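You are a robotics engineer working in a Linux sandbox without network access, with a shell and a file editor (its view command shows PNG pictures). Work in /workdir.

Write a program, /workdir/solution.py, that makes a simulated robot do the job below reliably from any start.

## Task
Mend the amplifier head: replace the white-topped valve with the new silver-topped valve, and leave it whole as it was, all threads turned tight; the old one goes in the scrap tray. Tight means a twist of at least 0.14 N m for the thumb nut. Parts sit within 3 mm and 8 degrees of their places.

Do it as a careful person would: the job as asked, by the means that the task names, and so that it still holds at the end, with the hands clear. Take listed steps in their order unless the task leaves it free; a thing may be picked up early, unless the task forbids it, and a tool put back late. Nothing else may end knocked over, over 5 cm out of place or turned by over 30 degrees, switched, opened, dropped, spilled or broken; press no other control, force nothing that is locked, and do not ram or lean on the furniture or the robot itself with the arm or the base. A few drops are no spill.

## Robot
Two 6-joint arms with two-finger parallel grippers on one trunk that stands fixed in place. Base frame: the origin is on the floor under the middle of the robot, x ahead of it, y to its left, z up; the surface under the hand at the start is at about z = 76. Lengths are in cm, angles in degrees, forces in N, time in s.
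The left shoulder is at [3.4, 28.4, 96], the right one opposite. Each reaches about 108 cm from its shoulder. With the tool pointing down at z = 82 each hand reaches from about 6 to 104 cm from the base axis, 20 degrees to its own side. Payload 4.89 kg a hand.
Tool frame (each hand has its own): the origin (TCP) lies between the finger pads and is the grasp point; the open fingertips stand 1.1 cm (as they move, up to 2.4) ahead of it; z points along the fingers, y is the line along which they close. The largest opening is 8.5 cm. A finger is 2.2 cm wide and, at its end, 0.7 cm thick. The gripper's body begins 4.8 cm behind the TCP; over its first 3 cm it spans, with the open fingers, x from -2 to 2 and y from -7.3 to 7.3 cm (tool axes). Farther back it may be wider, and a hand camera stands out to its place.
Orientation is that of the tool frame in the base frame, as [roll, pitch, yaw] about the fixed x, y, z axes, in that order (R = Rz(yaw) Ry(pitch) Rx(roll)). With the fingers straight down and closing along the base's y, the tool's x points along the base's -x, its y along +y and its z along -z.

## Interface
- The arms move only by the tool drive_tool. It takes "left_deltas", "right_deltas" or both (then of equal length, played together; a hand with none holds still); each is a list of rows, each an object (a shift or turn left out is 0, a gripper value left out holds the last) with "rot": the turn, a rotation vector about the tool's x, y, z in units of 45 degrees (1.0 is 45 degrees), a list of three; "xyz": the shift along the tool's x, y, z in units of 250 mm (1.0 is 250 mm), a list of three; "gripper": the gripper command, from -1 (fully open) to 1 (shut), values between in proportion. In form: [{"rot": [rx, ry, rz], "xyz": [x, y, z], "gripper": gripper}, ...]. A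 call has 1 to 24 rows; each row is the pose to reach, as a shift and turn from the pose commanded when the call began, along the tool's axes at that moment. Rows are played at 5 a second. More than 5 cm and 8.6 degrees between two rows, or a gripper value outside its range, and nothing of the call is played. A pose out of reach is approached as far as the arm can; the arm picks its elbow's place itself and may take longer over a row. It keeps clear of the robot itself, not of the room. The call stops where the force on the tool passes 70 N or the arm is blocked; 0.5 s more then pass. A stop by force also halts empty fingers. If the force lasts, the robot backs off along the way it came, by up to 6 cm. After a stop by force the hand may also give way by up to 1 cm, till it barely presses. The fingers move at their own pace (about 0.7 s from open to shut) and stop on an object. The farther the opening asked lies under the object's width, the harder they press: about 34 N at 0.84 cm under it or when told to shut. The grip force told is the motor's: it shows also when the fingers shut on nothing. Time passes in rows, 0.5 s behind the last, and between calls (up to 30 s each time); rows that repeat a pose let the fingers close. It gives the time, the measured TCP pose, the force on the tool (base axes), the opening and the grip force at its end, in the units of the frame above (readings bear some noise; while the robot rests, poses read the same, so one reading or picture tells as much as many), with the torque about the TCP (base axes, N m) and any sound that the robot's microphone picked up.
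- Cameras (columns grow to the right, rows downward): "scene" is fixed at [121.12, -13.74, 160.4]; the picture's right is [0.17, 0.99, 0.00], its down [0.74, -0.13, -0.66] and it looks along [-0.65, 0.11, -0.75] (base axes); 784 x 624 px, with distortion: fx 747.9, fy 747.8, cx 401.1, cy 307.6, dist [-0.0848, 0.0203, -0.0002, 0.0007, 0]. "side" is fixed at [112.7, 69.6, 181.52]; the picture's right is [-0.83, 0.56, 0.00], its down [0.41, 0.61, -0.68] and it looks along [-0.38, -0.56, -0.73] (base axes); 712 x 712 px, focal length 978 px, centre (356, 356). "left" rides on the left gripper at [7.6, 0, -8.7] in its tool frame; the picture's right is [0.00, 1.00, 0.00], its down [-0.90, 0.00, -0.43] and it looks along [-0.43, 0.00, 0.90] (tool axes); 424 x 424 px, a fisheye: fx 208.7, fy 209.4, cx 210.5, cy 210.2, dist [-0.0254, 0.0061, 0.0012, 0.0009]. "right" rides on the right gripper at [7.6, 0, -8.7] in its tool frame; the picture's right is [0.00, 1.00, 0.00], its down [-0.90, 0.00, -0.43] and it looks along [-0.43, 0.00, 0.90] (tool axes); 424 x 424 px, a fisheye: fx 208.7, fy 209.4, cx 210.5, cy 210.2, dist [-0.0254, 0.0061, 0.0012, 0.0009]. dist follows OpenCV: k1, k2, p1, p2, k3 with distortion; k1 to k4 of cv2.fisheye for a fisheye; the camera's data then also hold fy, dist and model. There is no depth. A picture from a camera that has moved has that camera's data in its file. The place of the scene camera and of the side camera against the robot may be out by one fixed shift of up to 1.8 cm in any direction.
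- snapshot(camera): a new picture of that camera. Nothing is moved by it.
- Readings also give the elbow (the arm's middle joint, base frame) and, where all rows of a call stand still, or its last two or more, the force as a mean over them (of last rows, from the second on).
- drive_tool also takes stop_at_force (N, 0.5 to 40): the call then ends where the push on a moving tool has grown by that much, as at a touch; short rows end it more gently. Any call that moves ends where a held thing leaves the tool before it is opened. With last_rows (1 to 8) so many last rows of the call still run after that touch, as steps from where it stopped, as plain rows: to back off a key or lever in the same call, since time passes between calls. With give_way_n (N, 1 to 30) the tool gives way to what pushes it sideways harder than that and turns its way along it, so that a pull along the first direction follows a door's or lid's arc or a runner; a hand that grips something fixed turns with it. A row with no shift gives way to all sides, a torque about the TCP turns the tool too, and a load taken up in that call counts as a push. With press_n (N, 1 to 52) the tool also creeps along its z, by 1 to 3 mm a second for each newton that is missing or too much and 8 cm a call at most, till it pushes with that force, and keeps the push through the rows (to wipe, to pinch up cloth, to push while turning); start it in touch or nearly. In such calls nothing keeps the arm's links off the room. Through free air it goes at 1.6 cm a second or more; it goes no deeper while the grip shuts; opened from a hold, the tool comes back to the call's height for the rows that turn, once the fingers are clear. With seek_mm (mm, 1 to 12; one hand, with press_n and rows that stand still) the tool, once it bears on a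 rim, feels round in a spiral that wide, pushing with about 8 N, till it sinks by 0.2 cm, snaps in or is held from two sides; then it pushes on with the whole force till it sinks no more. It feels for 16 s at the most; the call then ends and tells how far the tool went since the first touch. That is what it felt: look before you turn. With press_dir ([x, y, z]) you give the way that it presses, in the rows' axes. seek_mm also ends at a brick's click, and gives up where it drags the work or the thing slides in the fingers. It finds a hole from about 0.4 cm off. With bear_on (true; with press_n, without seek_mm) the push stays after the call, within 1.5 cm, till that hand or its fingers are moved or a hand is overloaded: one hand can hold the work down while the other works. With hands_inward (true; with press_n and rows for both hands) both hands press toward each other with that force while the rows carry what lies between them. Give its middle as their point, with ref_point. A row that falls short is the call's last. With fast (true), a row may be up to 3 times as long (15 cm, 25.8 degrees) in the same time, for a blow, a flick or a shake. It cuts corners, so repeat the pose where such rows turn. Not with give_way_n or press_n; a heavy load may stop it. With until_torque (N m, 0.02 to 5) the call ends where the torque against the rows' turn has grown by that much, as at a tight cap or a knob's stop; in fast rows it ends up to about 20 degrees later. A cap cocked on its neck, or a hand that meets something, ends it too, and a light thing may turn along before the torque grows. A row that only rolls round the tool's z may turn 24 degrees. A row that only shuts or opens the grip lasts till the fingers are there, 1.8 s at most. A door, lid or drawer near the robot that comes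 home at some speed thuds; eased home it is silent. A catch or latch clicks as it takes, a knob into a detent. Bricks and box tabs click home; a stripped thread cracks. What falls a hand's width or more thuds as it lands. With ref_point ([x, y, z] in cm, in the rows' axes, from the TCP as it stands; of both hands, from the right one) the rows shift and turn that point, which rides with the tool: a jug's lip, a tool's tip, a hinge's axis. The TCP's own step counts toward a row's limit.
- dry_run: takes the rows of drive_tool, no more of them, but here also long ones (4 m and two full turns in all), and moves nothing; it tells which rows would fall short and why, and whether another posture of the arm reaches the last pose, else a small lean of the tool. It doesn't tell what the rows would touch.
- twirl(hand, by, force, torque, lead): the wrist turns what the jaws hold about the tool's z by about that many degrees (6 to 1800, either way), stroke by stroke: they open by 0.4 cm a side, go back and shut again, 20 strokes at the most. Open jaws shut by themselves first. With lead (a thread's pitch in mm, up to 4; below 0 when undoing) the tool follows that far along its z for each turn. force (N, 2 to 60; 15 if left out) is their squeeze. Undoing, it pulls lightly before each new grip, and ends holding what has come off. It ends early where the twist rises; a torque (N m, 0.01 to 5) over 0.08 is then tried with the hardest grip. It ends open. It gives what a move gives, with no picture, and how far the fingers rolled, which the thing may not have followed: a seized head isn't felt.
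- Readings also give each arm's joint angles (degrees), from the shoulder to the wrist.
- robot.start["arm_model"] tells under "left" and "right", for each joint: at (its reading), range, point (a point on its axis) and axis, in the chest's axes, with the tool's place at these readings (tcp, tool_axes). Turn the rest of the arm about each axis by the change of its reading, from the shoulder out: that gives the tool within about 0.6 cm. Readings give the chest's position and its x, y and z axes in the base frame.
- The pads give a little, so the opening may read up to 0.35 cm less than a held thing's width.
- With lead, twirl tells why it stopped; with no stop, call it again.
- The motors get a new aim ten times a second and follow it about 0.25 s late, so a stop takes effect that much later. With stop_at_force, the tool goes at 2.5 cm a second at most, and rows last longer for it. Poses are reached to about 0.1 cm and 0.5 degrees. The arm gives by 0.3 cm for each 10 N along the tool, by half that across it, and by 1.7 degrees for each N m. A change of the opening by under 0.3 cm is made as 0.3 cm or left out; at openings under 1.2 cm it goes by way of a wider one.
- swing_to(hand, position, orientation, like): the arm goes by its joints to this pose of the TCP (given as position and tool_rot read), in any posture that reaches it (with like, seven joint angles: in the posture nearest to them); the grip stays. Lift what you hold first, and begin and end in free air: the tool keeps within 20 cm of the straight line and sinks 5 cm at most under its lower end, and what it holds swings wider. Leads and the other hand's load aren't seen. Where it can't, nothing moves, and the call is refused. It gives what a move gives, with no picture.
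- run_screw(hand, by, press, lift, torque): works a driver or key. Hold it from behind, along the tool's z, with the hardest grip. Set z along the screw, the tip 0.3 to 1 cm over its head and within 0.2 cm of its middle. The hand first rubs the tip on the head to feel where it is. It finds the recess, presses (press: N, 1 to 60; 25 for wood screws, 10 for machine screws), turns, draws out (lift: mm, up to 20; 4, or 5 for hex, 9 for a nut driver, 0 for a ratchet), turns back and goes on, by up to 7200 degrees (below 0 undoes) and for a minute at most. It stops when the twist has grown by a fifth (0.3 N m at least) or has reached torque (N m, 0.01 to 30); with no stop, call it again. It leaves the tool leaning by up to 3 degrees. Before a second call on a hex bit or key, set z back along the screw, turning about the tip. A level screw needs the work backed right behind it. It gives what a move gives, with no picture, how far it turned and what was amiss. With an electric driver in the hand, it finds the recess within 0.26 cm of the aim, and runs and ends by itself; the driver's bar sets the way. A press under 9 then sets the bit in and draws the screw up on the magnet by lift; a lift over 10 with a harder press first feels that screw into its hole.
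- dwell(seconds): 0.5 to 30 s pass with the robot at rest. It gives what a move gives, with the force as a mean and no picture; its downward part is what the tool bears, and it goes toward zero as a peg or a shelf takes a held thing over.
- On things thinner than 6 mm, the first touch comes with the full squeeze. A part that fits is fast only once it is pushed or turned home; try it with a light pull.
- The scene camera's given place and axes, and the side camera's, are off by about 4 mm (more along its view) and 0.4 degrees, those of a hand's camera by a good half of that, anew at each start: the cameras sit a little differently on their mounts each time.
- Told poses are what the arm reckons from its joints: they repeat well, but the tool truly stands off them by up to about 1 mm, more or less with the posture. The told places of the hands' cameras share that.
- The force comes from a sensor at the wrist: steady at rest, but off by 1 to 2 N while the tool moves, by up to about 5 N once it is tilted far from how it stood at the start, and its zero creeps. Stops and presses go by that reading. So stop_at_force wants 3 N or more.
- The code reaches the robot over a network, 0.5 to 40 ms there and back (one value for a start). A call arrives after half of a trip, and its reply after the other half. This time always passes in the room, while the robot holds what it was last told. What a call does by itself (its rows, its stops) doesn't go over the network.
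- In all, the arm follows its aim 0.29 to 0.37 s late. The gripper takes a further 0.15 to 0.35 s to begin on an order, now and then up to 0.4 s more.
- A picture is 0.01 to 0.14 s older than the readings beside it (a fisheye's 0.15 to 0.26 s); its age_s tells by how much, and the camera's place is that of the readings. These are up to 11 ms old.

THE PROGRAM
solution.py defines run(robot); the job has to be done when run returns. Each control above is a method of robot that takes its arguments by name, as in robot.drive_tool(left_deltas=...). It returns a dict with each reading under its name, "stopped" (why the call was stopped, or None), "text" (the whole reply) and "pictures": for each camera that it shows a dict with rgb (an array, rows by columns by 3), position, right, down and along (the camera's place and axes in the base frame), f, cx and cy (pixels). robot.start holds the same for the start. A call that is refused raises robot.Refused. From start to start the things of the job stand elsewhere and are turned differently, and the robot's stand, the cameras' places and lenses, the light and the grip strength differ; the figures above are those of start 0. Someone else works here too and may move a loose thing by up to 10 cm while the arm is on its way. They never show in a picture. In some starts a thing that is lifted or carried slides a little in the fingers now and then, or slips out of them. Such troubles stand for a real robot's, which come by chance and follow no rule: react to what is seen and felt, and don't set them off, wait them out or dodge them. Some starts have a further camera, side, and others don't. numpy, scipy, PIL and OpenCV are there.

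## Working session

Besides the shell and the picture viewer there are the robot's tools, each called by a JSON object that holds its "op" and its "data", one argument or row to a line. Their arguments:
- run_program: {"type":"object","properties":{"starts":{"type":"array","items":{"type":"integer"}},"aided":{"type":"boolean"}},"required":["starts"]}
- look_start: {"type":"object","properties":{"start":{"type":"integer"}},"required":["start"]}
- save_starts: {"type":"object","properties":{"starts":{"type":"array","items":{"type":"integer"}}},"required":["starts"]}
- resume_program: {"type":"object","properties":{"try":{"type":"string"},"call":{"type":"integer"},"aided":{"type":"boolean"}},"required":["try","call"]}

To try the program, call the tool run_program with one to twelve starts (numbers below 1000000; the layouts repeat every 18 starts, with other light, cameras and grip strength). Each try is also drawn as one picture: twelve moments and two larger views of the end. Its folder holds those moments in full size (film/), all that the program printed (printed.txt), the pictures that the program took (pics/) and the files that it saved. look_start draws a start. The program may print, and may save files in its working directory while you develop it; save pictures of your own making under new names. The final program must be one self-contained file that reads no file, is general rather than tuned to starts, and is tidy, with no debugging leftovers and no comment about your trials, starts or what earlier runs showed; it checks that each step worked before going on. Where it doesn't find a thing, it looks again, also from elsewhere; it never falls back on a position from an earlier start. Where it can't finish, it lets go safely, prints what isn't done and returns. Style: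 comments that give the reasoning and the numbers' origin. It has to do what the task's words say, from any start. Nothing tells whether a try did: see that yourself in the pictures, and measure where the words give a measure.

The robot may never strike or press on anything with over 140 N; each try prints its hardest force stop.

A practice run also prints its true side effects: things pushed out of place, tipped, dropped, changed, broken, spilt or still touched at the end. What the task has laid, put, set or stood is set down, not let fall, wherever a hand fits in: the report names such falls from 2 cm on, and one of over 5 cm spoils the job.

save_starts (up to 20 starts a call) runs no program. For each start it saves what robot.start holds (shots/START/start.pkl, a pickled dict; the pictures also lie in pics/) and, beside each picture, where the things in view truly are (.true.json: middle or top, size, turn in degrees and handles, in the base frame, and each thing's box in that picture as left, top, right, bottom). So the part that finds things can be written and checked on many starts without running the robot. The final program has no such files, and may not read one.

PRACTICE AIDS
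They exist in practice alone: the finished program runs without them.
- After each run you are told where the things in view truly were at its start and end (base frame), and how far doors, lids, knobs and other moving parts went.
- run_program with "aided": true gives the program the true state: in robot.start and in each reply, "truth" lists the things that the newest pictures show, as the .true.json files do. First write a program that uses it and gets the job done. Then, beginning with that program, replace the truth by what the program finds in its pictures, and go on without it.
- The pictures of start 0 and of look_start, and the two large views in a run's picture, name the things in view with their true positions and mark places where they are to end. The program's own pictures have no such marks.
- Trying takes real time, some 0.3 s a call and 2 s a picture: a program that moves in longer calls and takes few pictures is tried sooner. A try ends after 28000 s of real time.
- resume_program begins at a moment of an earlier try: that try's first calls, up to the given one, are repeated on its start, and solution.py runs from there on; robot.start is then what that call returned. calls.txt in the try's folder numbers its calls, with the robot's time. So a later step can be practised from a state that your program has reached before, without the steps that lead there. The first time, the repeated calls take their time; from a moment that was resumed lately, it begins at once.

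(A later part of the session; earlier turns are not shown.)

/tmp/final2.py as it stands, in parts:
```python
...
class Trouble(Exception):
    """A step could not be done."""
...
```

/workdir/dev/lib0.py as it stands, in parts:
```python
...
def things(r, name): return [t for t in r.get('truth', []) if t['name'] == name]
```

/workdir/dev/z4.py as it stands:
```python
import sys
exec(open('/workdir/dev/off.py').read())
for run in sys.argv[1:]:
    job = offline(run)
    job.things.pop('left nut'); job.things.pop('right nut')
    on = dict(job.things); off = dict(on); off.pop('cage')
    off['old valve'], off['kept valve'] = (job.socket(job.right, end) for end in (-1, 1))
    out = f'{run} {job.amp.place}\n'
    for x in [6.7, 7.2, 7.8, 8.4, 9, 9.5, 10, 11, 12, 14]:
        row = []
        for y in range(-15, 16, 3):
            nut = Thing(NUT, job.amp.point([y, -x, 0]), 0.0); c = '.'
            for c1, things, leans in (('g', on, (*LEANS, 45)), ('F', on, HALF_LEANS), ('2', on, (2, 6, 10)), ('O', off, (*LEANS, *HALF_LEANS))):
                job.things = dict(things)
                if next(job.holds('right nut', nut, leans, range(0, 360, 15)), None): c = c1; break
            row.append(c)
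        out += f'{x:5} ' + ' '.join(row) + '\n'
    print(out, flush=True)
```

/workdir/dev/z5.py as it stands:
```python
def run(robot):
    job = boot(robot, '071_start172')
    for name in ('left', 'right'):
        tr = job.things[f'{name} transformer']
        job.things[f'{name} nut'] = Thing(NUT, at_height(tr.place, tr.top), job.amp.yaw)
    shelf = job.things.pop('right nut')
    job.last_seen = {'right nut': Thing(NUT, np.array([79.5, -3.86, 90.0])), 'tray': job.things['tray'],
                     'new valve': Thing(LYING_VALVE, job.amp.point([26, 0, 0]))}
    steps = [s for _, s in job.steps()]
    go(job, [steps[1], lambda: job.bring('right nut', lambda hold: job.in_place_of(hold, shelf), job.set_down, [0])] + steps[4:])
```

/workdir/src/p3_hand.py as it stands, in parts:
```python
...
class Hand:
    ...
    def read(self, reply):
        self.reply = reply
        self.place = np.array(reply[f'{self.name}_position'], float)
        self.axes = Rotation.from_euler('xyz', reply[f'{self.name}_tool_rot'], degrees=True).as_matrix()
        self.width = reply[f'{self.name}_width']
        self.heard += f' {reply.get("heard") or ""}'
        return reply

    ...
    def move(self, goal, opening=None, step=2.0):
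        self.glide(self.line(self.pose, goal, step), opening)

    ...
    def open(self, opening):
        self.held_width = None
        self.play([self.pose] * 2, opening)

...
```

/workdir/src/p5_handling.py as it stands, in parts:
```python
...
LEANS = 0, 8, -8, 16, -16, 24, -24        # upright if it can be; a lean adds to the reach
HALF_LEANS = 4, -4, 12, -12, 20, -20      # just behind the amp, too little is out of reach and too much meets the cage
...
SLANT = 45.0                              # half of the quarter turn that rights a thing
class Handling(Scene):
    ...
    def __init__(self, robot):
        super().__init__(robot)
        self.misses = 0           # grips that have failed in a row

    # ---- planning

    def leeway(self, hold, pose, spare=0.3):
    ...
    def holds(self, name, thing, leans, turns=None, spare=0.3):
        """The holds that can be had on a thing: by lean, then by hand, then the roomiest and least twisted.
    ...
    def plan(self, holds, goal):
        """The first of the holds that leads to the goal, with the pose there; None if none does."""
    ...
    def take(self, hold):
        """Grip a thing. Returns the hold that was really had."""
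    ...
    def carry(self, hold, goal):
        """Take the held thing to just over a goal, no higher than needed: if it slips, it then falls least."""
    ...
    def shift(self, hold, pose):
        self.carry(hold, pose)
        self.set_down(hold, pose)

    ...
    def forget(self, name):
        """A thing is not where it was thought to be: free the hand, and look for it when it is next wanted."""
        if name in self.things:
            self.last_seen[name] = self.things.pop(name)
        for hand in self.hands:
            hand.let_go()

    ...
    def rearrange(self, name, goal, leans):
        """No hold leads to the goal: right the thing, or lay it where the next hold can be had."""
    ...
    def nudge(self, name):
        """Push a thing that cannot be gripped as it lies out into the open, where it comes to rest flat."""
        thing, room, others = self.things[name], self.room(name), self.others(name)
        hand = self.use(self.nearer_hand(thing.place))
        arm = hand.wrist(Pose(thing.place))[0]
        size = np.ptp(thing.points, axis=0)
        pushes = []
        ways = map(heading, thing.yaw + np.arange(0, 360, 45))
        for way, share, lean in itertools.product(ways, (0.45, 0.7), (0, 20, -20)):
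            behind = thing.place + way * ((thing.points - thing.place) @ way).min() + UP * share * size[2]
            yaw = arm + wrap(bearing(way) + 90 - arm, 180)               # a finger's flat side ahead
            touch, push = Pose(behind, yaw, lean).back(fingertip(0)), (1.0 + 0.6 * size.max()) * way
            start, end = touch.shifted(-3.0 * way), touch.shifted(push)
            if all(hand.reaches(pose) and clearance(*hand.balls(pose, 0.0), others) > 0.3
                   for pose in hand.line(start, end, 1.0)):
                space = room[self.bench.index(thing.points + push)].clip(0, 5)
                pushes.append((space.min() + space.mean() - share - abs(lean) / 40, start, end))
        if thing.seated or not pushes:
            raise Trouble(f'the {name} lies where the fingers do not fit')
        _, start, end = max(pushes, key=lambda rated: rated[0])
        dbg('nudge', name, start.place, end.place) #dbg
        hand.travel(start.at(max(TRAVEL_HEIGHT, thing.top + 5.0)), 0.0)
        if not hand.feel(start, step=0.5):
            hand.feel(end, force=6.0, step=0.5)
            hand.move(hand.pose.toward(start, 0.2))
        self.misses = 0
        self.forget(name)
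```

```bash
cd /workdir && grep -n "" src/p5_handling.py | sed -n '1,12p;180,275p'
```

```text
1:
2:
3:# ------------------------------------------------------------------ taking things from here to there
4:
5:LEANS = 0, 8, -8, 16, -16, 24, -24        # upright if it can be; a lean adds to the reach
6:HALF_LEANS = 4, -4, 12, -12, 20, -20      # just behind the amp, too little is out of reach and too much meets the cage
7:CLUTTER = 3.0                             # the height of the tools and odds on the bench
8:SLANT = 45.0                              # half of the quarter turn that rights a thing
9:
10:
11:class Handling(Scene):
12:    """A goal is a function that gives, for a hold, the poses that would put its thing where it is wanted."""
180:        self.things.pop(hold.name, None)
181:        way = self.route(hold, hand.pose, goal)
182:        if way is None:
183:            raise Lost(f'there is no way to carry the {hold.name} by this grip')
184:        dbg('carry', hold.name, hand.name, hand.pose.place, '->', goal.place, goal.yaw, goal.lean, 'lowest max', max(hold.load(p)[:, 2].min() for p in way), len(way)) #dbg
185:        rise = way[0].place[2] - hand.pose.place[2]
186:        try:
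187:            hand.move(hand.pose.toward(way[0], 1.5 / max(rise, 1.5)), step=0.4)       # slowly out of its seat
188:            hand.move(way[0])
189:            hand.glide(way[1:])
190:        finally:
191:            self.last_seen[hold.name] = hold.at(hand.pose).thing
192:        dbg_held(hold, 'carried') #dbg
193:
194:    def set_down(self, hold, pose, choosy=True):
195:        """Lower the held thing till it rests, at about a pose, and let go."""
196:        hand = hold.hand
197:        hand.feel(pose.at(min(hand.pose.place[2], pose.place[2] + 3.5)), force=6.0, step=0.5)
198:        if not hand.feel(pose.shifted(-UP * 3.0), force=3.5):     # it may have been gripped lower than was meant
199:            raise Trouble(f'there is nothing to set the {hold.name} on')
200:        dbg('set down', hand.place - pose.place) #dbg
201:        early = hand.place[2] - pose.place[2]
202:        if choosy and early > 1.8:                   # the spot is taken, or the thing has swung in the fingers
203:            self.bare &= self.bench.cover([hold.load(pose)]) == 0
204:            return self.set_aside(replace(hold, sag=early))
205:        hand.release(hold.opening)
206:        if pose.lean == hold.pose.lean:              # one that was tipped has to be looked at anew
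207:            self.things[hold.name] = hold.at(pose).thing
208:
209:    def shift(self, hold, pose):
210:        self.carry(hold, pose)
211:        self.set_down(hold, pose)
212:
213:    def set_aside(self, hold):
214:        """Put a thing that will not go in back on the bench, for a new grip."""
215:        goals = (self.on_bench(hold.thing.place, cramped=cramped) for cramped in (False, True))
216:        pose = next((pose for goal in goals for pose in goal(hold) if self.route(hold, hold.hand.pose, pose)), None)
217:        if pose is None:
218:            raise Trouble(f'there is no room for the {hold.name}')
219:        self.carry(hold, pose)
220:        self.set_down(hold, pose, choosy=False)
221:
222:    def forget(self, name):
223:        """A thing is not where it was thought to be: free the hand, and look for it when it is next wanted."""
224:        if name in self.things:
225:            self.last_seen[name] = self.things.pop(name)
226:        for hand in self.hands:
227:            hand.let_go()
228:
229:    def bring(self, name, goal, put, leans=LEANS, prepare=lambda: None):
230:        """Take a thing to a goal, where put(hold, pose) does the rest. Begin anew whenever it is lost."""
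231:        for _ in range(24):
232:            try:
233:                if name not in self.things:
234:                    self.find(name)
235:                prepare()
236:                thing = self.things[name]
237:                if self.misses > 1:
238:                    self.nudge(name)
239:                elif move := self.plan(self.holds(name, thing, leans), goal):
240:                    hold = self.take(move[0])
241:                    self.carry(hold, move[1])
242:                    return put(hold, move[1])
243:                else:
244:                    self.rearrange(name, goal, leans)
245:            except Again as trouble:
246:                dbg('again', name, trouble) #dbg
247:                if isinstance(trouble, Lost):
248:                    self.forget(name)
249:        raise Trouble(f'the {name} could not be put in its place')
250:
251:    def rearrange(self, name, goal, leans):
252:        """No hold leads to the goal: right the thing, or lay it where the next hold can be had."""
253:        thing, room = self.things[name], self.room(name)
254:        heads = thing.shape.heads
255:        finer = None if thing.shape.period else range(0, 360, 15)        # a round thing may be taken from any side
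256:
257:        def handy(laid):
258:            holds = self.holds(name, laid, [SLANT] if heads else leans, heads, spare=1.5)
259:            return any(self.off_clutter(hold, hold.pose, room) and (heads or goal(hold)) for hold in holds)
260:
261:        for cramped in (False, True):
262:            righted = self.on_bench(thing.place, tipped=-2 * SLANT, cramped=cramped)
263:            handier = self.on_bench(thing.place, suits=handy, cramped=cramped)
264:            move = (heads and self.plan(self.holds(name, thing, [SLANT], heads), righted)
265:                    or self.plan(self.holds(name, thing, (*LEANS, *HALF_LEANS, SLANT), finer), handier))
266:            if move:
267:                return self.shift(self.take(move[0]), move[1])
268:        return self.slide_holder_from(name) or self.lift_cage_from(name) or self.nudge(name)
269:
270:    def lift_cage_from(self, name):
271:        """If a thing has rolled up to the cage where that waits on the bench, put the cage farther off."""
272:        thing, cage = self.things[name], self.things.get('cage')
273:        if name == 'cage' or cage is None or cage.seated or cage.distance(thing.points).min() > 4.0:
274:            return False
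275:        farther = self.on_bench(cage.place, suits=lambda moved: moved.distance(thing.points).min() > 7.0, cramped=True)
```

```bash
cd /workdir && python3 - <<'E'
p='src/p5_handling.py'; s=open(p).read()
def rep(a,b):
    global s
    assert s.count(a)==1,a
    s=s.replace(a,b)
rep('''HALF_LEANS = 4, -4, 12, -12, 20, -20      # just behind the amp, too little is out of reach and too much meets the cage
''','''FINE_LEANS = 2, 4, 6, 10, 12, 20          # just behind the amp, too little is out of reach and too much meets the cage
''')
rep("(*LEANS, *HALF_LEANS, SLANT), finer)","(*LEANS, SLANT, *FINE_LEANS), finer)")
rep('''                thing = self.things[name]
                if self.misses > 1:
                    self.nudge(name)
                elif move := self.plan(self.holds(name, thing, leans), goal):
                    hold = self.take(move[0])
                    self.carry(hold, move[1])
                    return put(hold, move[1])
                else:
                    self.rearrange(name, goal, leans)
''','''                if self.misses > 1 and self.nudge(name):
                    continue
                if self.misses > 4:
                    raise Trouble(f'the {name} is not to be gripped')
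                if move := self.plan(self.holds(name, self.things[name], leans), goal):
                    hold = self.take(move[0])
                    self.carry(hold, move[1])
                    return put(hold, move[1])
                if not self.rearrange(name, goal, leans):
                    raise Trouble(f'the {name} lies where the fingers do not fit')
''')
rep('''                return self.shift(self.take(move[0]), move[1])
''','''                self.shift(self.take(move[0]), move[1])
                return True
''')
rep('''            raise Trouble(f'the {name} lies where the fingers do not fit')
        _, start, end''','''            return False
        _, start, end''')
rep('''        self.misses = 0
        self.forget(name)
''','''        self.misses = 0
        self.forget(name)
        return True
''')
open(p,'w').write(s)
E
sed -n '/def nudge/,$p' src/p5_handling.py; grep -n "nudge\|rearrange" src/p*.py
sed -i 's/(.F., on, HALF_LEANS), (.2., on, (2, 6, 10)), (.O., off, (\*LEANS, \*HALF_LEANS))/("F", on, FINE_LEANS), ("N", on, (-2,-4,-6,-10,-12,-20))/' dev/z4.py; (python3 dev/z4.py 071_start172 & python3 dev/z4.py 071_start173; wait)
cat dev/pre.py dev/z5.py > /tmp/extra.py; dev/build.sh dev /tmp/extra.py
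```

```text
    def nudge(self, name):
        """Push a thing that cannot be gripped as it lies out into the open, where it comes to rest flat."""
        thing, room, others = self.things[name], self.room(name), self.others(name)
        hand = self.use(self.nearer_hand(thing.place))
        arm = hand.wrist(Pose(thing.place))[0]
        size = np.ptp(thing.points, axis=0)
        pushes = []
        ways = map(heading, thing.yaw + np.arange(0, 360, 45))
        for way, share, lean in itertools.product(ways, (0.45, 0.7), (0, 20, -20)):
            behind = thing.place + way * ((thing.points - thing.place) @ way).min() + UP * share * size[2]
            yaw = arm + wrap(bearing(way) + 90 - arm, 180)               # a finger's flat side ahead
            touch, push = Pose(behind, yaw, lean).back(fingertip(0)), (1.0 + 0.6 * size.max()) * way
            start, end = touch.shifted(-3.0 * way), touch.shifted(push)
            if all(hand.reaches(pose) and clearance(*hand.balls(pose, 0.0), others) > 0.3
                   for pose in hand.line(start, end, 1.0)):
                space = room[self.bench.index(thing.points + push)].clip(0, 5)
                pushes.append((space.min() + space.mean() - share - abs(lean) / 40, start, end))
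        if thing.seated or not pushes:
            return False
        _, start, end = max(pushes, key=lambda rated: rated[0])
        dbg('nudge', name, start.place, end.place) #dbg
        hand.travel(start.at(max(TRAVEL_HEIGHT, thing.top + 5.0)), 0.0)
        if not hand.feel(start, step=0.5):
            hand.feel(end, force=6.0, step=0.5)
            hand.move(hand.pose.toward(start, 0.2))
        self.misses = 0
        self.forget(name)
        return True
src/p5_handling.py:236:                if self.misses > 1 and self.nudge(name):
src/p5_handling.py:244:                if not self.rearrange(name, goal, leans):
src/p5_handling.py:252:    def rearrange(self, name, goal, leans):
src/p5_handling.py:270:        return self.slide_holder_from(name) or self.lift_cage_from(name) or self.nudge(name)
src/p5_handling.py:300:    def nudge(self, name):
src/p5_handling.py:320:        dbg('nudge', name, start.place, end.place) #dbg
071_start173 [83.49 -5.03 76.  ]
  6.7 g . . . . . . . . . g
  7.2 g N . . . . . . . . g
  7.8 g g . . . . . . . . g
  8.4 g g g . . . . . . . g
    9 g g g . . . . . . . g
  9.5 g g g g F . . . . . g
   10 g g g g g . . . . N g
   11 g g g g g F . . . F g
   12 g g g g g g F F g g g
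   14 g g g g g F . . F g g

071_start172 [78.51  4.98 76.  ]
  6.7 g g . . . . . . . g g
  7.2 g g N . . . . . . g g
  7.8 g g g . . N g g g g g
  8.4 g g g . g N g g g g g
    9 g g g F g g g g g g g
  9.5 g g g g F g g g g g g
   10 g g g g g g g g g g g
   11 g g g g g g g g g g g
   12 g g g g g g g g g g g
   14 g g g g g g g g g g g

1812 solution.py
```

{"op": "resume_program", "data": {
  "try": "071_start172",
  "call": 191
}}

```text
start 172: the program ran to its end; ended at 1235 s after 322 calls; force stops 0; side effects: none; picture: runs/075_start172/film.png
truly, at the start (base frame, cm): valve cage middle [78.5, 5.0, 85.0], turned -90.0 degrees; silver-topped valve middle [78.5, 7.2, 84.2], turned -90.0 degrees; silver-topped valve middle [80.9, 25.4, 77.5], turned -171.0 degrees; thumb nut middle [78.5, 10.4, 89.5], turned -90.0 degrees; thumb nut middle [78.5, -0.4, 89.5], turned -90.0 degrees; white-topped valve middle [78.5, 2.8, 84.2], turned -90.0 degrees; scrap top [75.5, -22.1, 76.4], turned -87.0 degrees; scrap tray middle [75.5, -22.1, 77.4], turned -87.0 degrees
truly, at the end (base frame, cm): valve cage middle [78.5, 4.9, 85.0], turned -90.0 degrees; silver-topped valve middle [78.5, 7.2, 84.2], turned -90.0 degrees; silver-topped valve middle [78.5, 2.8, 84.2], turned 130.0 degrees; thumb nut middle [78.5, 10.4, 89.5], turned -95.0 degrees; thumb nut middle [78.5, -0.4, 89.5], turned -52.0 degrees; white-topped valve middle [76.3, -22.7, 78.0], turned -7.0 degrees; scrap top [75.5, -22.1, 76.4], turned -87.0 degrees
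done
```

```bash
cd /workdir && python3 - <<'E'
p='src/p5_handling.py'; s=open(p).read()
a='''FINE_LEANS = 2, 4, 6, 10, 12, 20          # just behind the amp, too little is out of reach and too much meets the cage
'''
assert a in s
s=s.replace(a,'''# Just behind the amp, too little lean is out of reach and too much meets the cage.
FINE_LEANS = [sign * lean for lean in (2, 4, 6, 10, 12, 20) for sign in (1, -1)]
''')
open(p,'w').write(s)
E
dev/lg 075_start172 200 | sed -n '5,50p'; echo; grep -A14 "carry right nut" runs/071_start168/log.txt | cut -c1-170 | head -40
```

```text
*15 [472] find right nut ((NUT [87.42  0.7  76.  ] 0.00 0.92) (NUT [101.1  -11.96  76.  ] 0.00 0.61) (NUT_ON_RIM [87.45  0.95 76.  ] 80.78 0.84) (NUT_ON_RIM [101.4  -11.57  76.  ] -8.00 0.65))
*24 [496]   false nut? [87.33  0.72 76.  ] 0.69 ()
*24 [496]   false nut? [87.47  1.08 76.  ] 0.63 ()
*24 [496] confirm ((NUT [87.33  0.72 76.  ] 0.00 0.69) (NUT_ON_RIM [87.47  1.08 76.  ] 67.74 0.63))
*28 [502] take right nut [87.33  0.72 76.  ] 180.00 -> [87.34  0.71 76.  ] 180.00 0.56 left -180.00 2
*32 [510] carry right nut left [87.28  0.71 78.55] -> [90.45 11.97 78.55] -150.00 2.00 lowest max 80.14 9
*37 [520] set down [ 0.03 -0.03 -0.01]
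*45 [531] take right nut [90.5 12.  76. ] 300.00 -> [90.48 12.06 76.  ] 300.00 0.92 left -60.00 0
*49 [538] carry right nut left [90.48 12.06 78.55] -> [79.83 -5.17 87.7 ] -89.88 0.00 lowest max 90.64 16
*54 [550] set down [-0.06  0.05  0.06]
*57 [554] STEP
*69 [585] cage felt (91.37 91.35)
*78 [601] carry cage left [78.51  4.98 88.5 ] -> [90.5 18.  83.5] -59.88 0.00 lowest max 92.70 14
*83 [615] set down [ 0.    0.03 -0.  ]
*86 [619] STEP
*90 [624] white -1=170.58 1=7.33
*94 [632] find tray ((TRAY [ 75.68 -22.21  76.  ] 92.69 0.83))
*100 [641] confirm ((TRAY [ 75.66 -22.19  76.  ] 92.62 0.83))
*106 [652] carry old valve right [78.58  2.07 87.27] -> [ 75.67 -25.2   79.28] -89.84 60.00 lowest max 83.70 40
!107 [654] r 4x [78.58  2.07 88.77] 90 -24 err [-0.01  0.   -0.01] o=None w=2.84 gf=39.2 f=[-1.6, 1.7, -0.4] m=-0.09  heard=pop 
*112 [665] tray from the hand [ 75.66 -22.19  76.  ] [ 75.59 -22.33  76.  ] 93.04 0.48
*114 [671] set down [ 0.11 -0.04  0.05]
*121 [682] STEP
*126 [692] take new valve [80.85 25.57 76.  ] -91.29 -> [80.79 25.51 76.  ] -93.85 0.82 left -91.29 0
*130 [699] carry new valve left [80.77 25.21 79.16] -> [87.3  31.85 79.16] 118.71 0.00 lowest max 81.20 32
*136 [716] set down [0.04 0.05 0.07]
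*144 [727] take new valve [87.45 31.58 76.  ] 118.71 -> [87.36 31.85 76.  ] 117.50 0.78 left 118.71 45.00
*148 [734] carry new valve left [86.28 33.92 78.69] -> [85.04 30.98 82.34] 28.71 -45.00 lowest max 81.63 20
*153 [748] set down [ 0.01 -0.04  0.15]
*160 [759] find new valve ((LYING_VALVE [88.35 20.98 84.  ] 298.91 0.48) (LYING_VALVE [82.18 17.17 86.15] 251.91 0.54) (STANDING_VALVE [86.05 31.59 76.  ] 0.00 0.82))
*166 [769] confirm ((LYING_VALVE [87.04 29.97 76.  ] 346.47 0.00) (STANDING_VALVE [85.98 31.56 76.  ] 0.00 0.86))
*170 [774] take new valve [85.98 31.56 76.  ] 0.00 -> [85.96 31.54 76.  ] 0.00 0.82 left 0.00 0
*174 [782] carry new valve left [85.96 31.54 83.21] -> [78.45  2.83 87.41] -89.92 0.00 lowest max 83.70 38
*180 [800] valve touch [-0.   -0.05  0.14]
*180 [800] valve seek [-0.   -0.05  0.14]
!181 [802] l 10x [78.45  2.78 87.55] -90 -0 err [ 0.03 -0.01 -0.13] o=None w=2.81 gf=38.9 f=[-2.1, 0.5, 29.0] m=0.01 press_n=29.00 heard=snap 
*181 [802] valve pushed [ 0.03 -0.06  0.01] snap
*185 [808] STEP
*190 [813] take cage [90.5 18.  76. ] 120.12 -> [90.43 18.2  76.  ] 120.27 0.87 left -59.88 0
*194 [821] carry cage left [90.43 18.2  83.5 ] -> [78.45  5.03 88.5 ] -89.92 0.00 lowest max 92.70 14
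*199 [837] cage touch [0.08 0.05 0.02]
*199 [837] cage seek [0.08 0.05 0.02]
*208 [857] cage end right -0.02
*214 [872] cage end left 0.00
*214 [872] STEP
*220 [881] take left nut [79.79 15.13 86.15] 270.12 -> [79.79 15.21 86.15] 270.12 0.89 left -89.88 0

*158 [378] carry right nut right [63.53 -5.42 92.67] -> [ 64.75 -10.24  87.7 ] 89.77 0.00 lowest max 91.64 13
 159 [380] r 4x [63.53 -5.42 94.17] 171 0 err [-0.01 -0.03 -0.02] o=None w=2.16 gf=40.9 f=[-0.7, -0.2, -0.4] m=-0.03   
 160 [381] r 1x [63.53 -5.42 94.2 ] 171 0 err [-0.01 -0.03 -0.06] o=None w=2.16 gf=41.1 f=[-0.8, -0.1, -0.2] m=-0.02   
 161 [384] r 12x [ 64.75 -10.24  89.19] 90 0 err [-0.03 -0.02 -0.03] o=None w=2.12 gf=40.4 f=[-0.3, -0.5, 0.7] m=0.0   
 162 [385] r 1x [ 64.75 -10.24  89.19] 90 0 err [-0.04 -0.01 -0.02] o=None w=2.12 gf=41.1 f=[-0.3, -0.4, 0.8] m=0.0 stop_at_force=6.00  
 163 [387] r 23x [ 64.75 -10.24  84.7 ] 90 0 err [-0.03 -0.01  3.07] o=None w=2.12 gf=41.0 f=[-0.1, -0.6, 1.2] m=0.0 stop_at_force=3.50 stopped in row 9 (right hand)=the 
*163 [387] set down [-0.03 -0.01  0.07]
 164 [389] r 2x [ 64.72 -10.25  87.77] 90 -0 err [0. 0. 0.] o=3.8000000000000003 w=3.84 gf=0.1 f=[0.0, -0.7, 0.5] m=0.0   
 165 [390] r 5x [ 64.72 -10.26  89.77] 90 -0 err [-0.02  0.02 -0.01] o=None w=3.84 gf=0.0 f=[-0.3, -0.3, 0.0] m=-0.03   
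 166 [392] r 2x [ 64.72 -10.28  92.77] 90 -0 err [0.   0.03 0.04] o=None w=3.84 gf=0.0 f=[0.0, -0.4, 0.6] m=-0.02   
*166 [392] STEP take the cage off
 167 [392] r 1x [ 64.72 -10.28  95.2 ] 90 -0 err [-0.01  0.02 -0.08] o=None w=3.84 gf=0.0 f=[-0.7, -0.3, 0.1] m=-0.01   
 168 [394] r 3x [63.41 -5.4  93.3 ] 90 0 err [0.02 0.02 0.02] o=3.0 w=3.04 gf=0.0 f=[-0.4, -0.3, 0.4] m=0.0   
 169 [395] r 2x [63.41 -5.4  93.3 ] 90 0 err [0.01 0.02 0.02] o=3.0 w=3.04 gf=0.1 f=[-0.6, -0.6, 0.6] m=0.0   
 170 [398] r 19x [63.41 -5.4  90.5 ] 90 0 err [0.05 0.01 0.81] o=None w=3.04 gf=0.1 f=[-0.1, -0.5, 1.4] m=-0.01 stop_at_force=4.00 stopped in row 17 (right hand)=the forc
--
*380 [875] carry right nut right [ 64.64 -10.15  87.7 ] -> [63.41 -5.4  92.75] 90.00 0.00 lowest max 91.64 6
 381 [876] r 4x [ 64.64 -10.15  89.2 ] 99 0 err [-0.02 -0.01  0.04] o=None w=2.05 gf=40.7 f=[-1.3, -0.6, 0.5] m=-0.02   
 382 [877] r 2x [ 64.64 -10.15  91.69] 99 0 err [ 0.   -0.01  0.  ] o=None w=2.05 gf=41.1 f=[-0.8, -0.1, 0.2] m=-0.02   
 383 [879] r 5x [63.41 -5.4  94.19] 90 0 err [-0.   -0.01  0.01] o=None w=2.05 gf=41.2 f=[-1.1, -0.7, 0.4] m=-0.01   
 384 [883] r 18x [63.41 -5.4  91.55] 90 0 err [0.1  0.01 0.58] o=None w=2.05 gf=40.9 f=[2.4, 0.2, 1.4] m=0.0 stop_at_force=4.00 stopped in row 16 (right hand)=the force o
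*384 [883] nut touch [ 0.1   0.01 -0.62]
*384 [883] nut seek [ 0.1   0.01 -0.62]
 385 [884] r 2x [63.51 -5.39 92.13] 90 0 err [-0.09  0.01  0.02] o=3.6 w=3.63 gf=0.1 f=[-1.2, -0.6, 1.1] m=0.0   
 386 [884] r 1x [63.41 -5.4  92.68] 90 0 err [-0.1  -0.01 -0.03] o=None w=3.63 gf=0.0 f=[-1.2, -0.5, 0.4] m=-0.02   
 387 [885] r 1x [63.41 -5.4  92.18] 90 0 err [0.01 0.   0.05] o=None w=3.63 gf=0.0 f=[-1.3, -0.9, 1.0] m=-0.02   
!388 [905] r [63.52 -5.45 92.22] o=None w=3.15 gf=0.0 f=[-1.3, -0.4, 0.7] m=-0.01 torque=0.22 by=280 fingers rolled=280.00 strokes=3 
 389 [906] r 2x [63.52 -5.45 92.22] -10 -0 err [0. 0. 0.] o=3.2 w=3.15 gf=0.1 f=[-1.2, -0.6, 0.6] m=-0.01   
 390 [906] r 1x [63.41 -5.4  92.22] -10 0 err [-0.   -0.06  0.01] o=None w=3.15 gf=0.0 f=[-0.8, -0.3, 1.1] m=-0.01   
 391 [909] r 9x [63.41 -5.4  92.22] 171 0 err [-0.    0.01 -0.07] o=None w=3.15 gf=0.1 f=[-1.0, -0.6, 0.9] m=-0.01   
 392 [911] r 2x [63.41 -5.4  92.22] 171 0 err [ 0.01 -0.02 -0.07] o=1.9000000000000001 w=2.05 gf=5.1 f=[-0.9, -0.8, 0.9] m=-0.05   
```

```bash
cd /workdir; ls; cat dev/build.sh; cat dev/lg; wc -l src/*; diff -r src /tmp/src_final2
```

```text
__pycache__
dev
old1
pics
runs
shots
solution.py
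src
start0
#!/bin/bash
# build.sh dev|final
cd /workdir
if [ "$1" = final ]; then cat src/p[1-6]*.py | grep -v '#dbg' > solution.py; else cat src/p[1-6]*.py src/dbg.py $2 > solution.py; fi
python3 -m py_compile solution.py && wc -l solution.py
#!/bin/bash
grep '^[*!+]' runs/$1/log.txt | grep -v "whiteness" | cut -c1-${2:-230}
   59 src/dbg.py
  217 src/p1_head.py
  322 src/p2_vision.py
  295 src/p3_hand.py
  222 src/p4_scene.py
  328 src/p5_handling.py
  328 src/p6_job.py
 1771 total
diff -r src/p3_hand.py /tmp/src_final2/p3_hand.py
20d19
<         balls += [(-4.6, side * 0.9, z, 0.8) for z in (-8.7, -10.5, -12.3)]      # the box opposite the camera
217,225d215
< 
<     def seek(self, level, force, radius_mm):
<         """If the held thing keeps the tool over a level, push it down, and if need be feel round for its hole."""
<         if self.place[2] > level:
<             self.press(force)                        # a mere rub in the hole's mouth can pass for a touch
<         if self.place[2] > level:
<             middle = self.pose
<             if not self.press(force, seek_mm=radius_mm):     # a spiral that runs out ends to one side, under strain
<                 self.move(middle.at(self.place[2]))
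diff -r src/p5_handling.py /tmp/src_final2/p5_handling.py
6,7d5
< # Just behind the amp, too little lean is out of reach and too much meets the cage.
< FINE_LEANS = [sign * lean for lean in (2, 4, 6, 10, 12, 20) for sign in (1, -1)]
237,241c235,238
<                 if self.misses > 1 and self.nudge(name):
<                     continue
<                 if self.misses > 4:
<                     raise Trouble(f'the {name} is not to be gripped')
<                 if move := self.plan(self.holds(name, self.things[name], leans), goal):
---
>                 thing = self.things[name]
>                 if self.misses > 1:
>                     self.nudge(name)
>                 elif move := self.plan(self.holds(name, thing, leans), goal):
245,246c242,243
<                 if not self.rearrange(name, goal, leans):
<                     raise Trouble(f'the {name} lies where the fingers do not fit')
---
>                 else:
>                     self.rearrange(name, goal, leans)
267c264
<                     or self.plan(self.holds(name, thing, (*LEANS, SLANT, *FINE_LEANS), finer), handier))
---
>                     or self.plan(self.holds(name, thing, (*LEANS, SLANT), finer), handier))
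269,270c266
<                 self.shift(self.take(move[0]), move[1])
<                 return True
---
>                 return self.shift(self.take(move[0]), move[1])
319c315
<             return False
---
>             raise Trouble(f'the {name} lies where the fingers do not fit')
328d323
<         return True
diff -r src/p6_job.py /tmp/src_final2/p6_job.py
116,117c116,118
<         hand.seek(on_tip.place[2] - LEAD_IN + 0.2, 6, 4)
<         dbg('nut seek', hand.place - on_tip.place) #dbg
---
>         if hand.place[2] > on_tip.place[2] - LEAD_IN + 0.2:
>             hand.press(6, seek_mm=4)
>             dbg('nut seek', hand.place - on_tip.place) #dbg
169,170c170,172
<             hand.seek(seat.place[2] + ON_TIPS, 10, 5)
<             dbg('cage seek', hand.place - seat.place) #dbg
---
>             if hand.place[2] > seat.place[2] + ON_TIPS:
>                 hand.press(10, seek_mm=5)
>                 dbg('cage seek', hand.place - seat.place) #dbg
252,255c254,257
<         # On the socket's rim its pins hold it 1 cm too high; it may sit up to half of that off in the fingers.
<         for on_rim in (0.75, 0.5):
<             hand.seek(seat.place[2] + on_rim, 10, 5)
<             dbg('valve seek', hand.place - seat.place) #dbg
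---
>         for _ in range(2):
>             if hand.place[2] > seat.place[2] + 0.5:  # its pins are on the socket's rim
>                 hand.press(10, seek_mm=5)
>                 dbg('valve seek', hand.place - seat.place) #dbg
```

```bash
cd /workdir; dev/build.sh dev; cat src/dbg.py; tail -30 solution.py
```

```text
1771 solution.py

import time, traceback, pickle
np.set_printoptions(precision=2, suppress=True, linewidth=250, legacy='1.25')
_D = {'t': 0.0, 'n': 0, 'truth': [], 'log': None}
def _f(x):
    if isinstance(x, (float, np.floating)): return f'{x:.2f}'
    if isinstance(x, (list, tuple)): return '(' + ' '.join(_f(y) for y in x) + ')'
    if isinstance(x, dict): return ' '.join(f'{k}={_f(v)}' for k, v in x.items())
    return str(x)
def dbg(*a, mark='*'):
    if _D['log'] is None: _D['log'] = open('log.txt', 'w')
    _D['log'].write(f"{mark}{_D['n']} [{_D['t']:.0f}] " + ' '.join(_f(x) for x in a) + '\n'); _D['log'].flush()
def dbg_start(robot):
    _D['robot'] = robot; _D['t0'] = time.time()
    for name in ('drive_tool', 'snapshot', 'twirl', 'dwell', 'dry_run'):
        def wrapped(_g=getattr(robot, name), _name=name, **kw):
            r = _g(**kw); _D['n'] += 1
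            _D['t'] = r.get('time_s', _D['t'])
            if _name == 'dry_run': _D['dry'] = r['text'][:200]
            if _name == 'snapshot':
                _D['truth'] = r.get('truth', []); dbg('snap', kw['camera'], mark=' ')
            return r
        setattr(robot, name, wrapped)
def dbg_call(h, poses, opening, options):
    r = h.reply
    extra = {k: v for k, v in r.items() if k not in ('text', 'truth', 'pictures', 'time_s', 'stopped') and not k.startswith(('left_', 'right_', 'chest')) and 'allow a turn' not in k}
    goal = '' if poses is None else f'{len(poses)}x {poses[-1].place} {poses[-1].yaw:.0f} {poses[-1].lean:.0f} err {h.place - poses[-1].place}'
    dbg(h.name[0], goal or h.place, f'o={opening} w={h.width} gf={r[h.name + "_grasp_force"]} f={r[h.name + "_contact_force"]} m={r[h.name + "_moment"][2]}', {k: v for k, v in options.items() if k != 'press_dir'}, extra, r['stopped'] or '', mark='!' if extra.get('heard') or (r['stopped'] and 'stop_at_force' not in options) or poses is None else ' ')
def dbg_truth(name, thing, hand=None):
    if 'truth' not in _D['robot'].start: return
    if hand is not None: hand.robot.snapshot(camera=hand.name)
    key = _key(name)
    t = [t for t in _D['truth'] if t['name'].startswith(key)]
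    if hand is None and t: t = [min(t, key=lambda t: gap(t['centre'], thing.place))]
    dbg('  truth', name, thing.place, thing.yaw, [(np.array(x['centre']), x['yaw'], x['tilt']) for x in t])
def dbg_fail(): dbg(traceback.format_exc()[-1200:])
def dbg_end(job):
    dbg('END real', time.time() - _D['t0'])
def dbg_held(hold, tag):
    h = hold.hand
    if 'truth' not in _D['robot'].start: return
    _D['robot'].snapshot(camera=h.name)
    p = hold.load(h.pose); mid = (p.min(axis=0) + p.max(axis=0)) / 2
    t = [t for t in _D['truth'] if 'centre' in t and gap(t['centre'], mid) < 12 and t['name'].startswith(_key(hold.name))]
    if not t: return dbg('   held', tag, 'none', mark='+')
    t = min(t, key=lambda t: np.linalg.norm(np.array(t['centre']) - mid))
    dbg('   held', tag, t['name'][:8], (np.array(t['centre']) - mid), f"w={h.width} yaw {t['yaw']:.0f} tilt {t['tilt']} hand {h.pose.yaw:.0f} {h.pose.lean:.0f}", mark='+')
def _key(name): return {'new valve': 'silver', 'old valve': 'white', 'cage': 'valve cage', 'tray': 'scrap tray', 'holder': 'valve holder'}.get(name, 'thumb nut')
def dbg_shape(t): return ([k for k, v in globals().items() if v is t.shape] + ['T' + k for k, v in TRANSFORMERS.items() if v is t.shape])[0]
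def dbg_map(s):
    im = np.dstack([s.bare * 200] * 3).astype(np.uint8)
    im[..., 2] = np.maximum(im[..., 2], s.bench.cover([p for t in s.things.values() for p in t.parts()]) * 255)
    cv2.imwrite('map.png', cv2.resize(im[::-1, ::-1], None, fx=2, fy=2, interpolation=cv2.INTER_NEAREST))
    pickle.dump({'bare': s.bare, 'things': {k: (dbg_shape(t), t.place, t.yaw) for k, t in s.things.items()}, 'hands': [(h.mount, h.studs) for h in s.hands]}, open('state.pkl', 'wb'))
def dbg_lost(h):
    dbg('LOST', h.name, h.place, h.width)
    if 'truth' not in _D['robot'].start: return
    _D['robot'].dwell(seconds=2); _D['robot'].snapshot(camera='scene')
    dbg('  all', [(t['name'][:8], np.array(t['centre']), t['yaw'], t['tilt']) for t in _D['truth'] if t['name'].startswith(('silver', 'white', 'valve c', 'thumb'))])
    if 'truth' not in _D['robot'].start: return
    if hand is not None: hand.robot.snapshot(camera=hand.name)
    key = _key(name)
    t = [t for t in _D['truth'] if t['name'].startswith(key)]
    if hand is None and t: t = [min(t, key=lambda t: gap(t['centre'], thing.place))]
    dbg('  truth', name, thing.place, thing.yaw, [(np.array(x['centre']), x['yaw'], x['tilt']) for x in t])
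def dbg_fail(): dbg(traceback.format_exc()[-1200:])
def dbg_end(job):
    dbg('END real', time.time() - _D['t0'])
def dbg_held(hold, tag):
    h = hold.hand
    if 'truth' not in _D['robot'].start: return
    _D['robot'].snapshot(camera=h.name)
    p = hold.load(h.pose); mid = (p.min(axis=0) + p.max(axis=0)) / 2
    t = [t for t in _D['truth'] if 'centre' in t and gap(t['centre'], mid) < 12 and t['name'].startswith(_key(hold.name))]
    if not t: return dbg('   held', tag, 'none', mark='+')
    t = min(t, key=lambda t: np.linalg.norm(np.array(t['centre']) - mid))
    dbg('   held', tag, t['name'][:8], (np.array(t['centre']) - mid), f"w={h.width} yaw {t['yaw']:.0f} tilt {t['tilt']} hand {h.pose.yaw:.0f} {h.pose.lean:.0f}", mark='+')
def _key(name): return {'new valve': 'silver', 'old valve': 'white', 'cage': 'valve cage', 'tray': 'scrap tray', 'holder': 'valve holder'}.get(name, 'thumb nut')
def dbg_shape(t): return ([k for k, v in globals().items() if v is t.shape] + ['T' + k for k, v in TRANSFORMERS.items() if v is t.shape])[0]
def dbg_map(s):
    im = np.dstack([s.bare * 200] * 3).astype(np.uint8)
    im[..., 2] = np.maximum(im[..., 2], s.bench.cover([p for t in s.things.values() for p in t.parts()]) * 255)
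    cv2.imwrite('map.png', cv2.resize(im[::-1, ::-1], None, fx=2, fy=2, interpolation=cv2.INTER_NEAREST))
    pickle.dump({'bare': s.bare, 'things': {k: (dbg_shape(t), t.place, t.yaw) for k, t in s.things.items()}, 'hands': [(h.mount, h.studs) for h in s.hands]}, open('state.pkl', 'wb'))
def dbg_lost(h):
    dbg('LOST', h.name, h.place, h.width)
    if 'truth' not in _D['robot'].start: return
    _D['robot'].dwell(seconds=2); _D['robot'].snapshot(camera='scene')
    dbg('  all', [(t['name'][:8], np.array(t['centre']), t['yaw'], t['tilt']) for t in _D['truth'] if t['name'].startswith(('silver', 'white', 'valve c', 'thumb'))])
```

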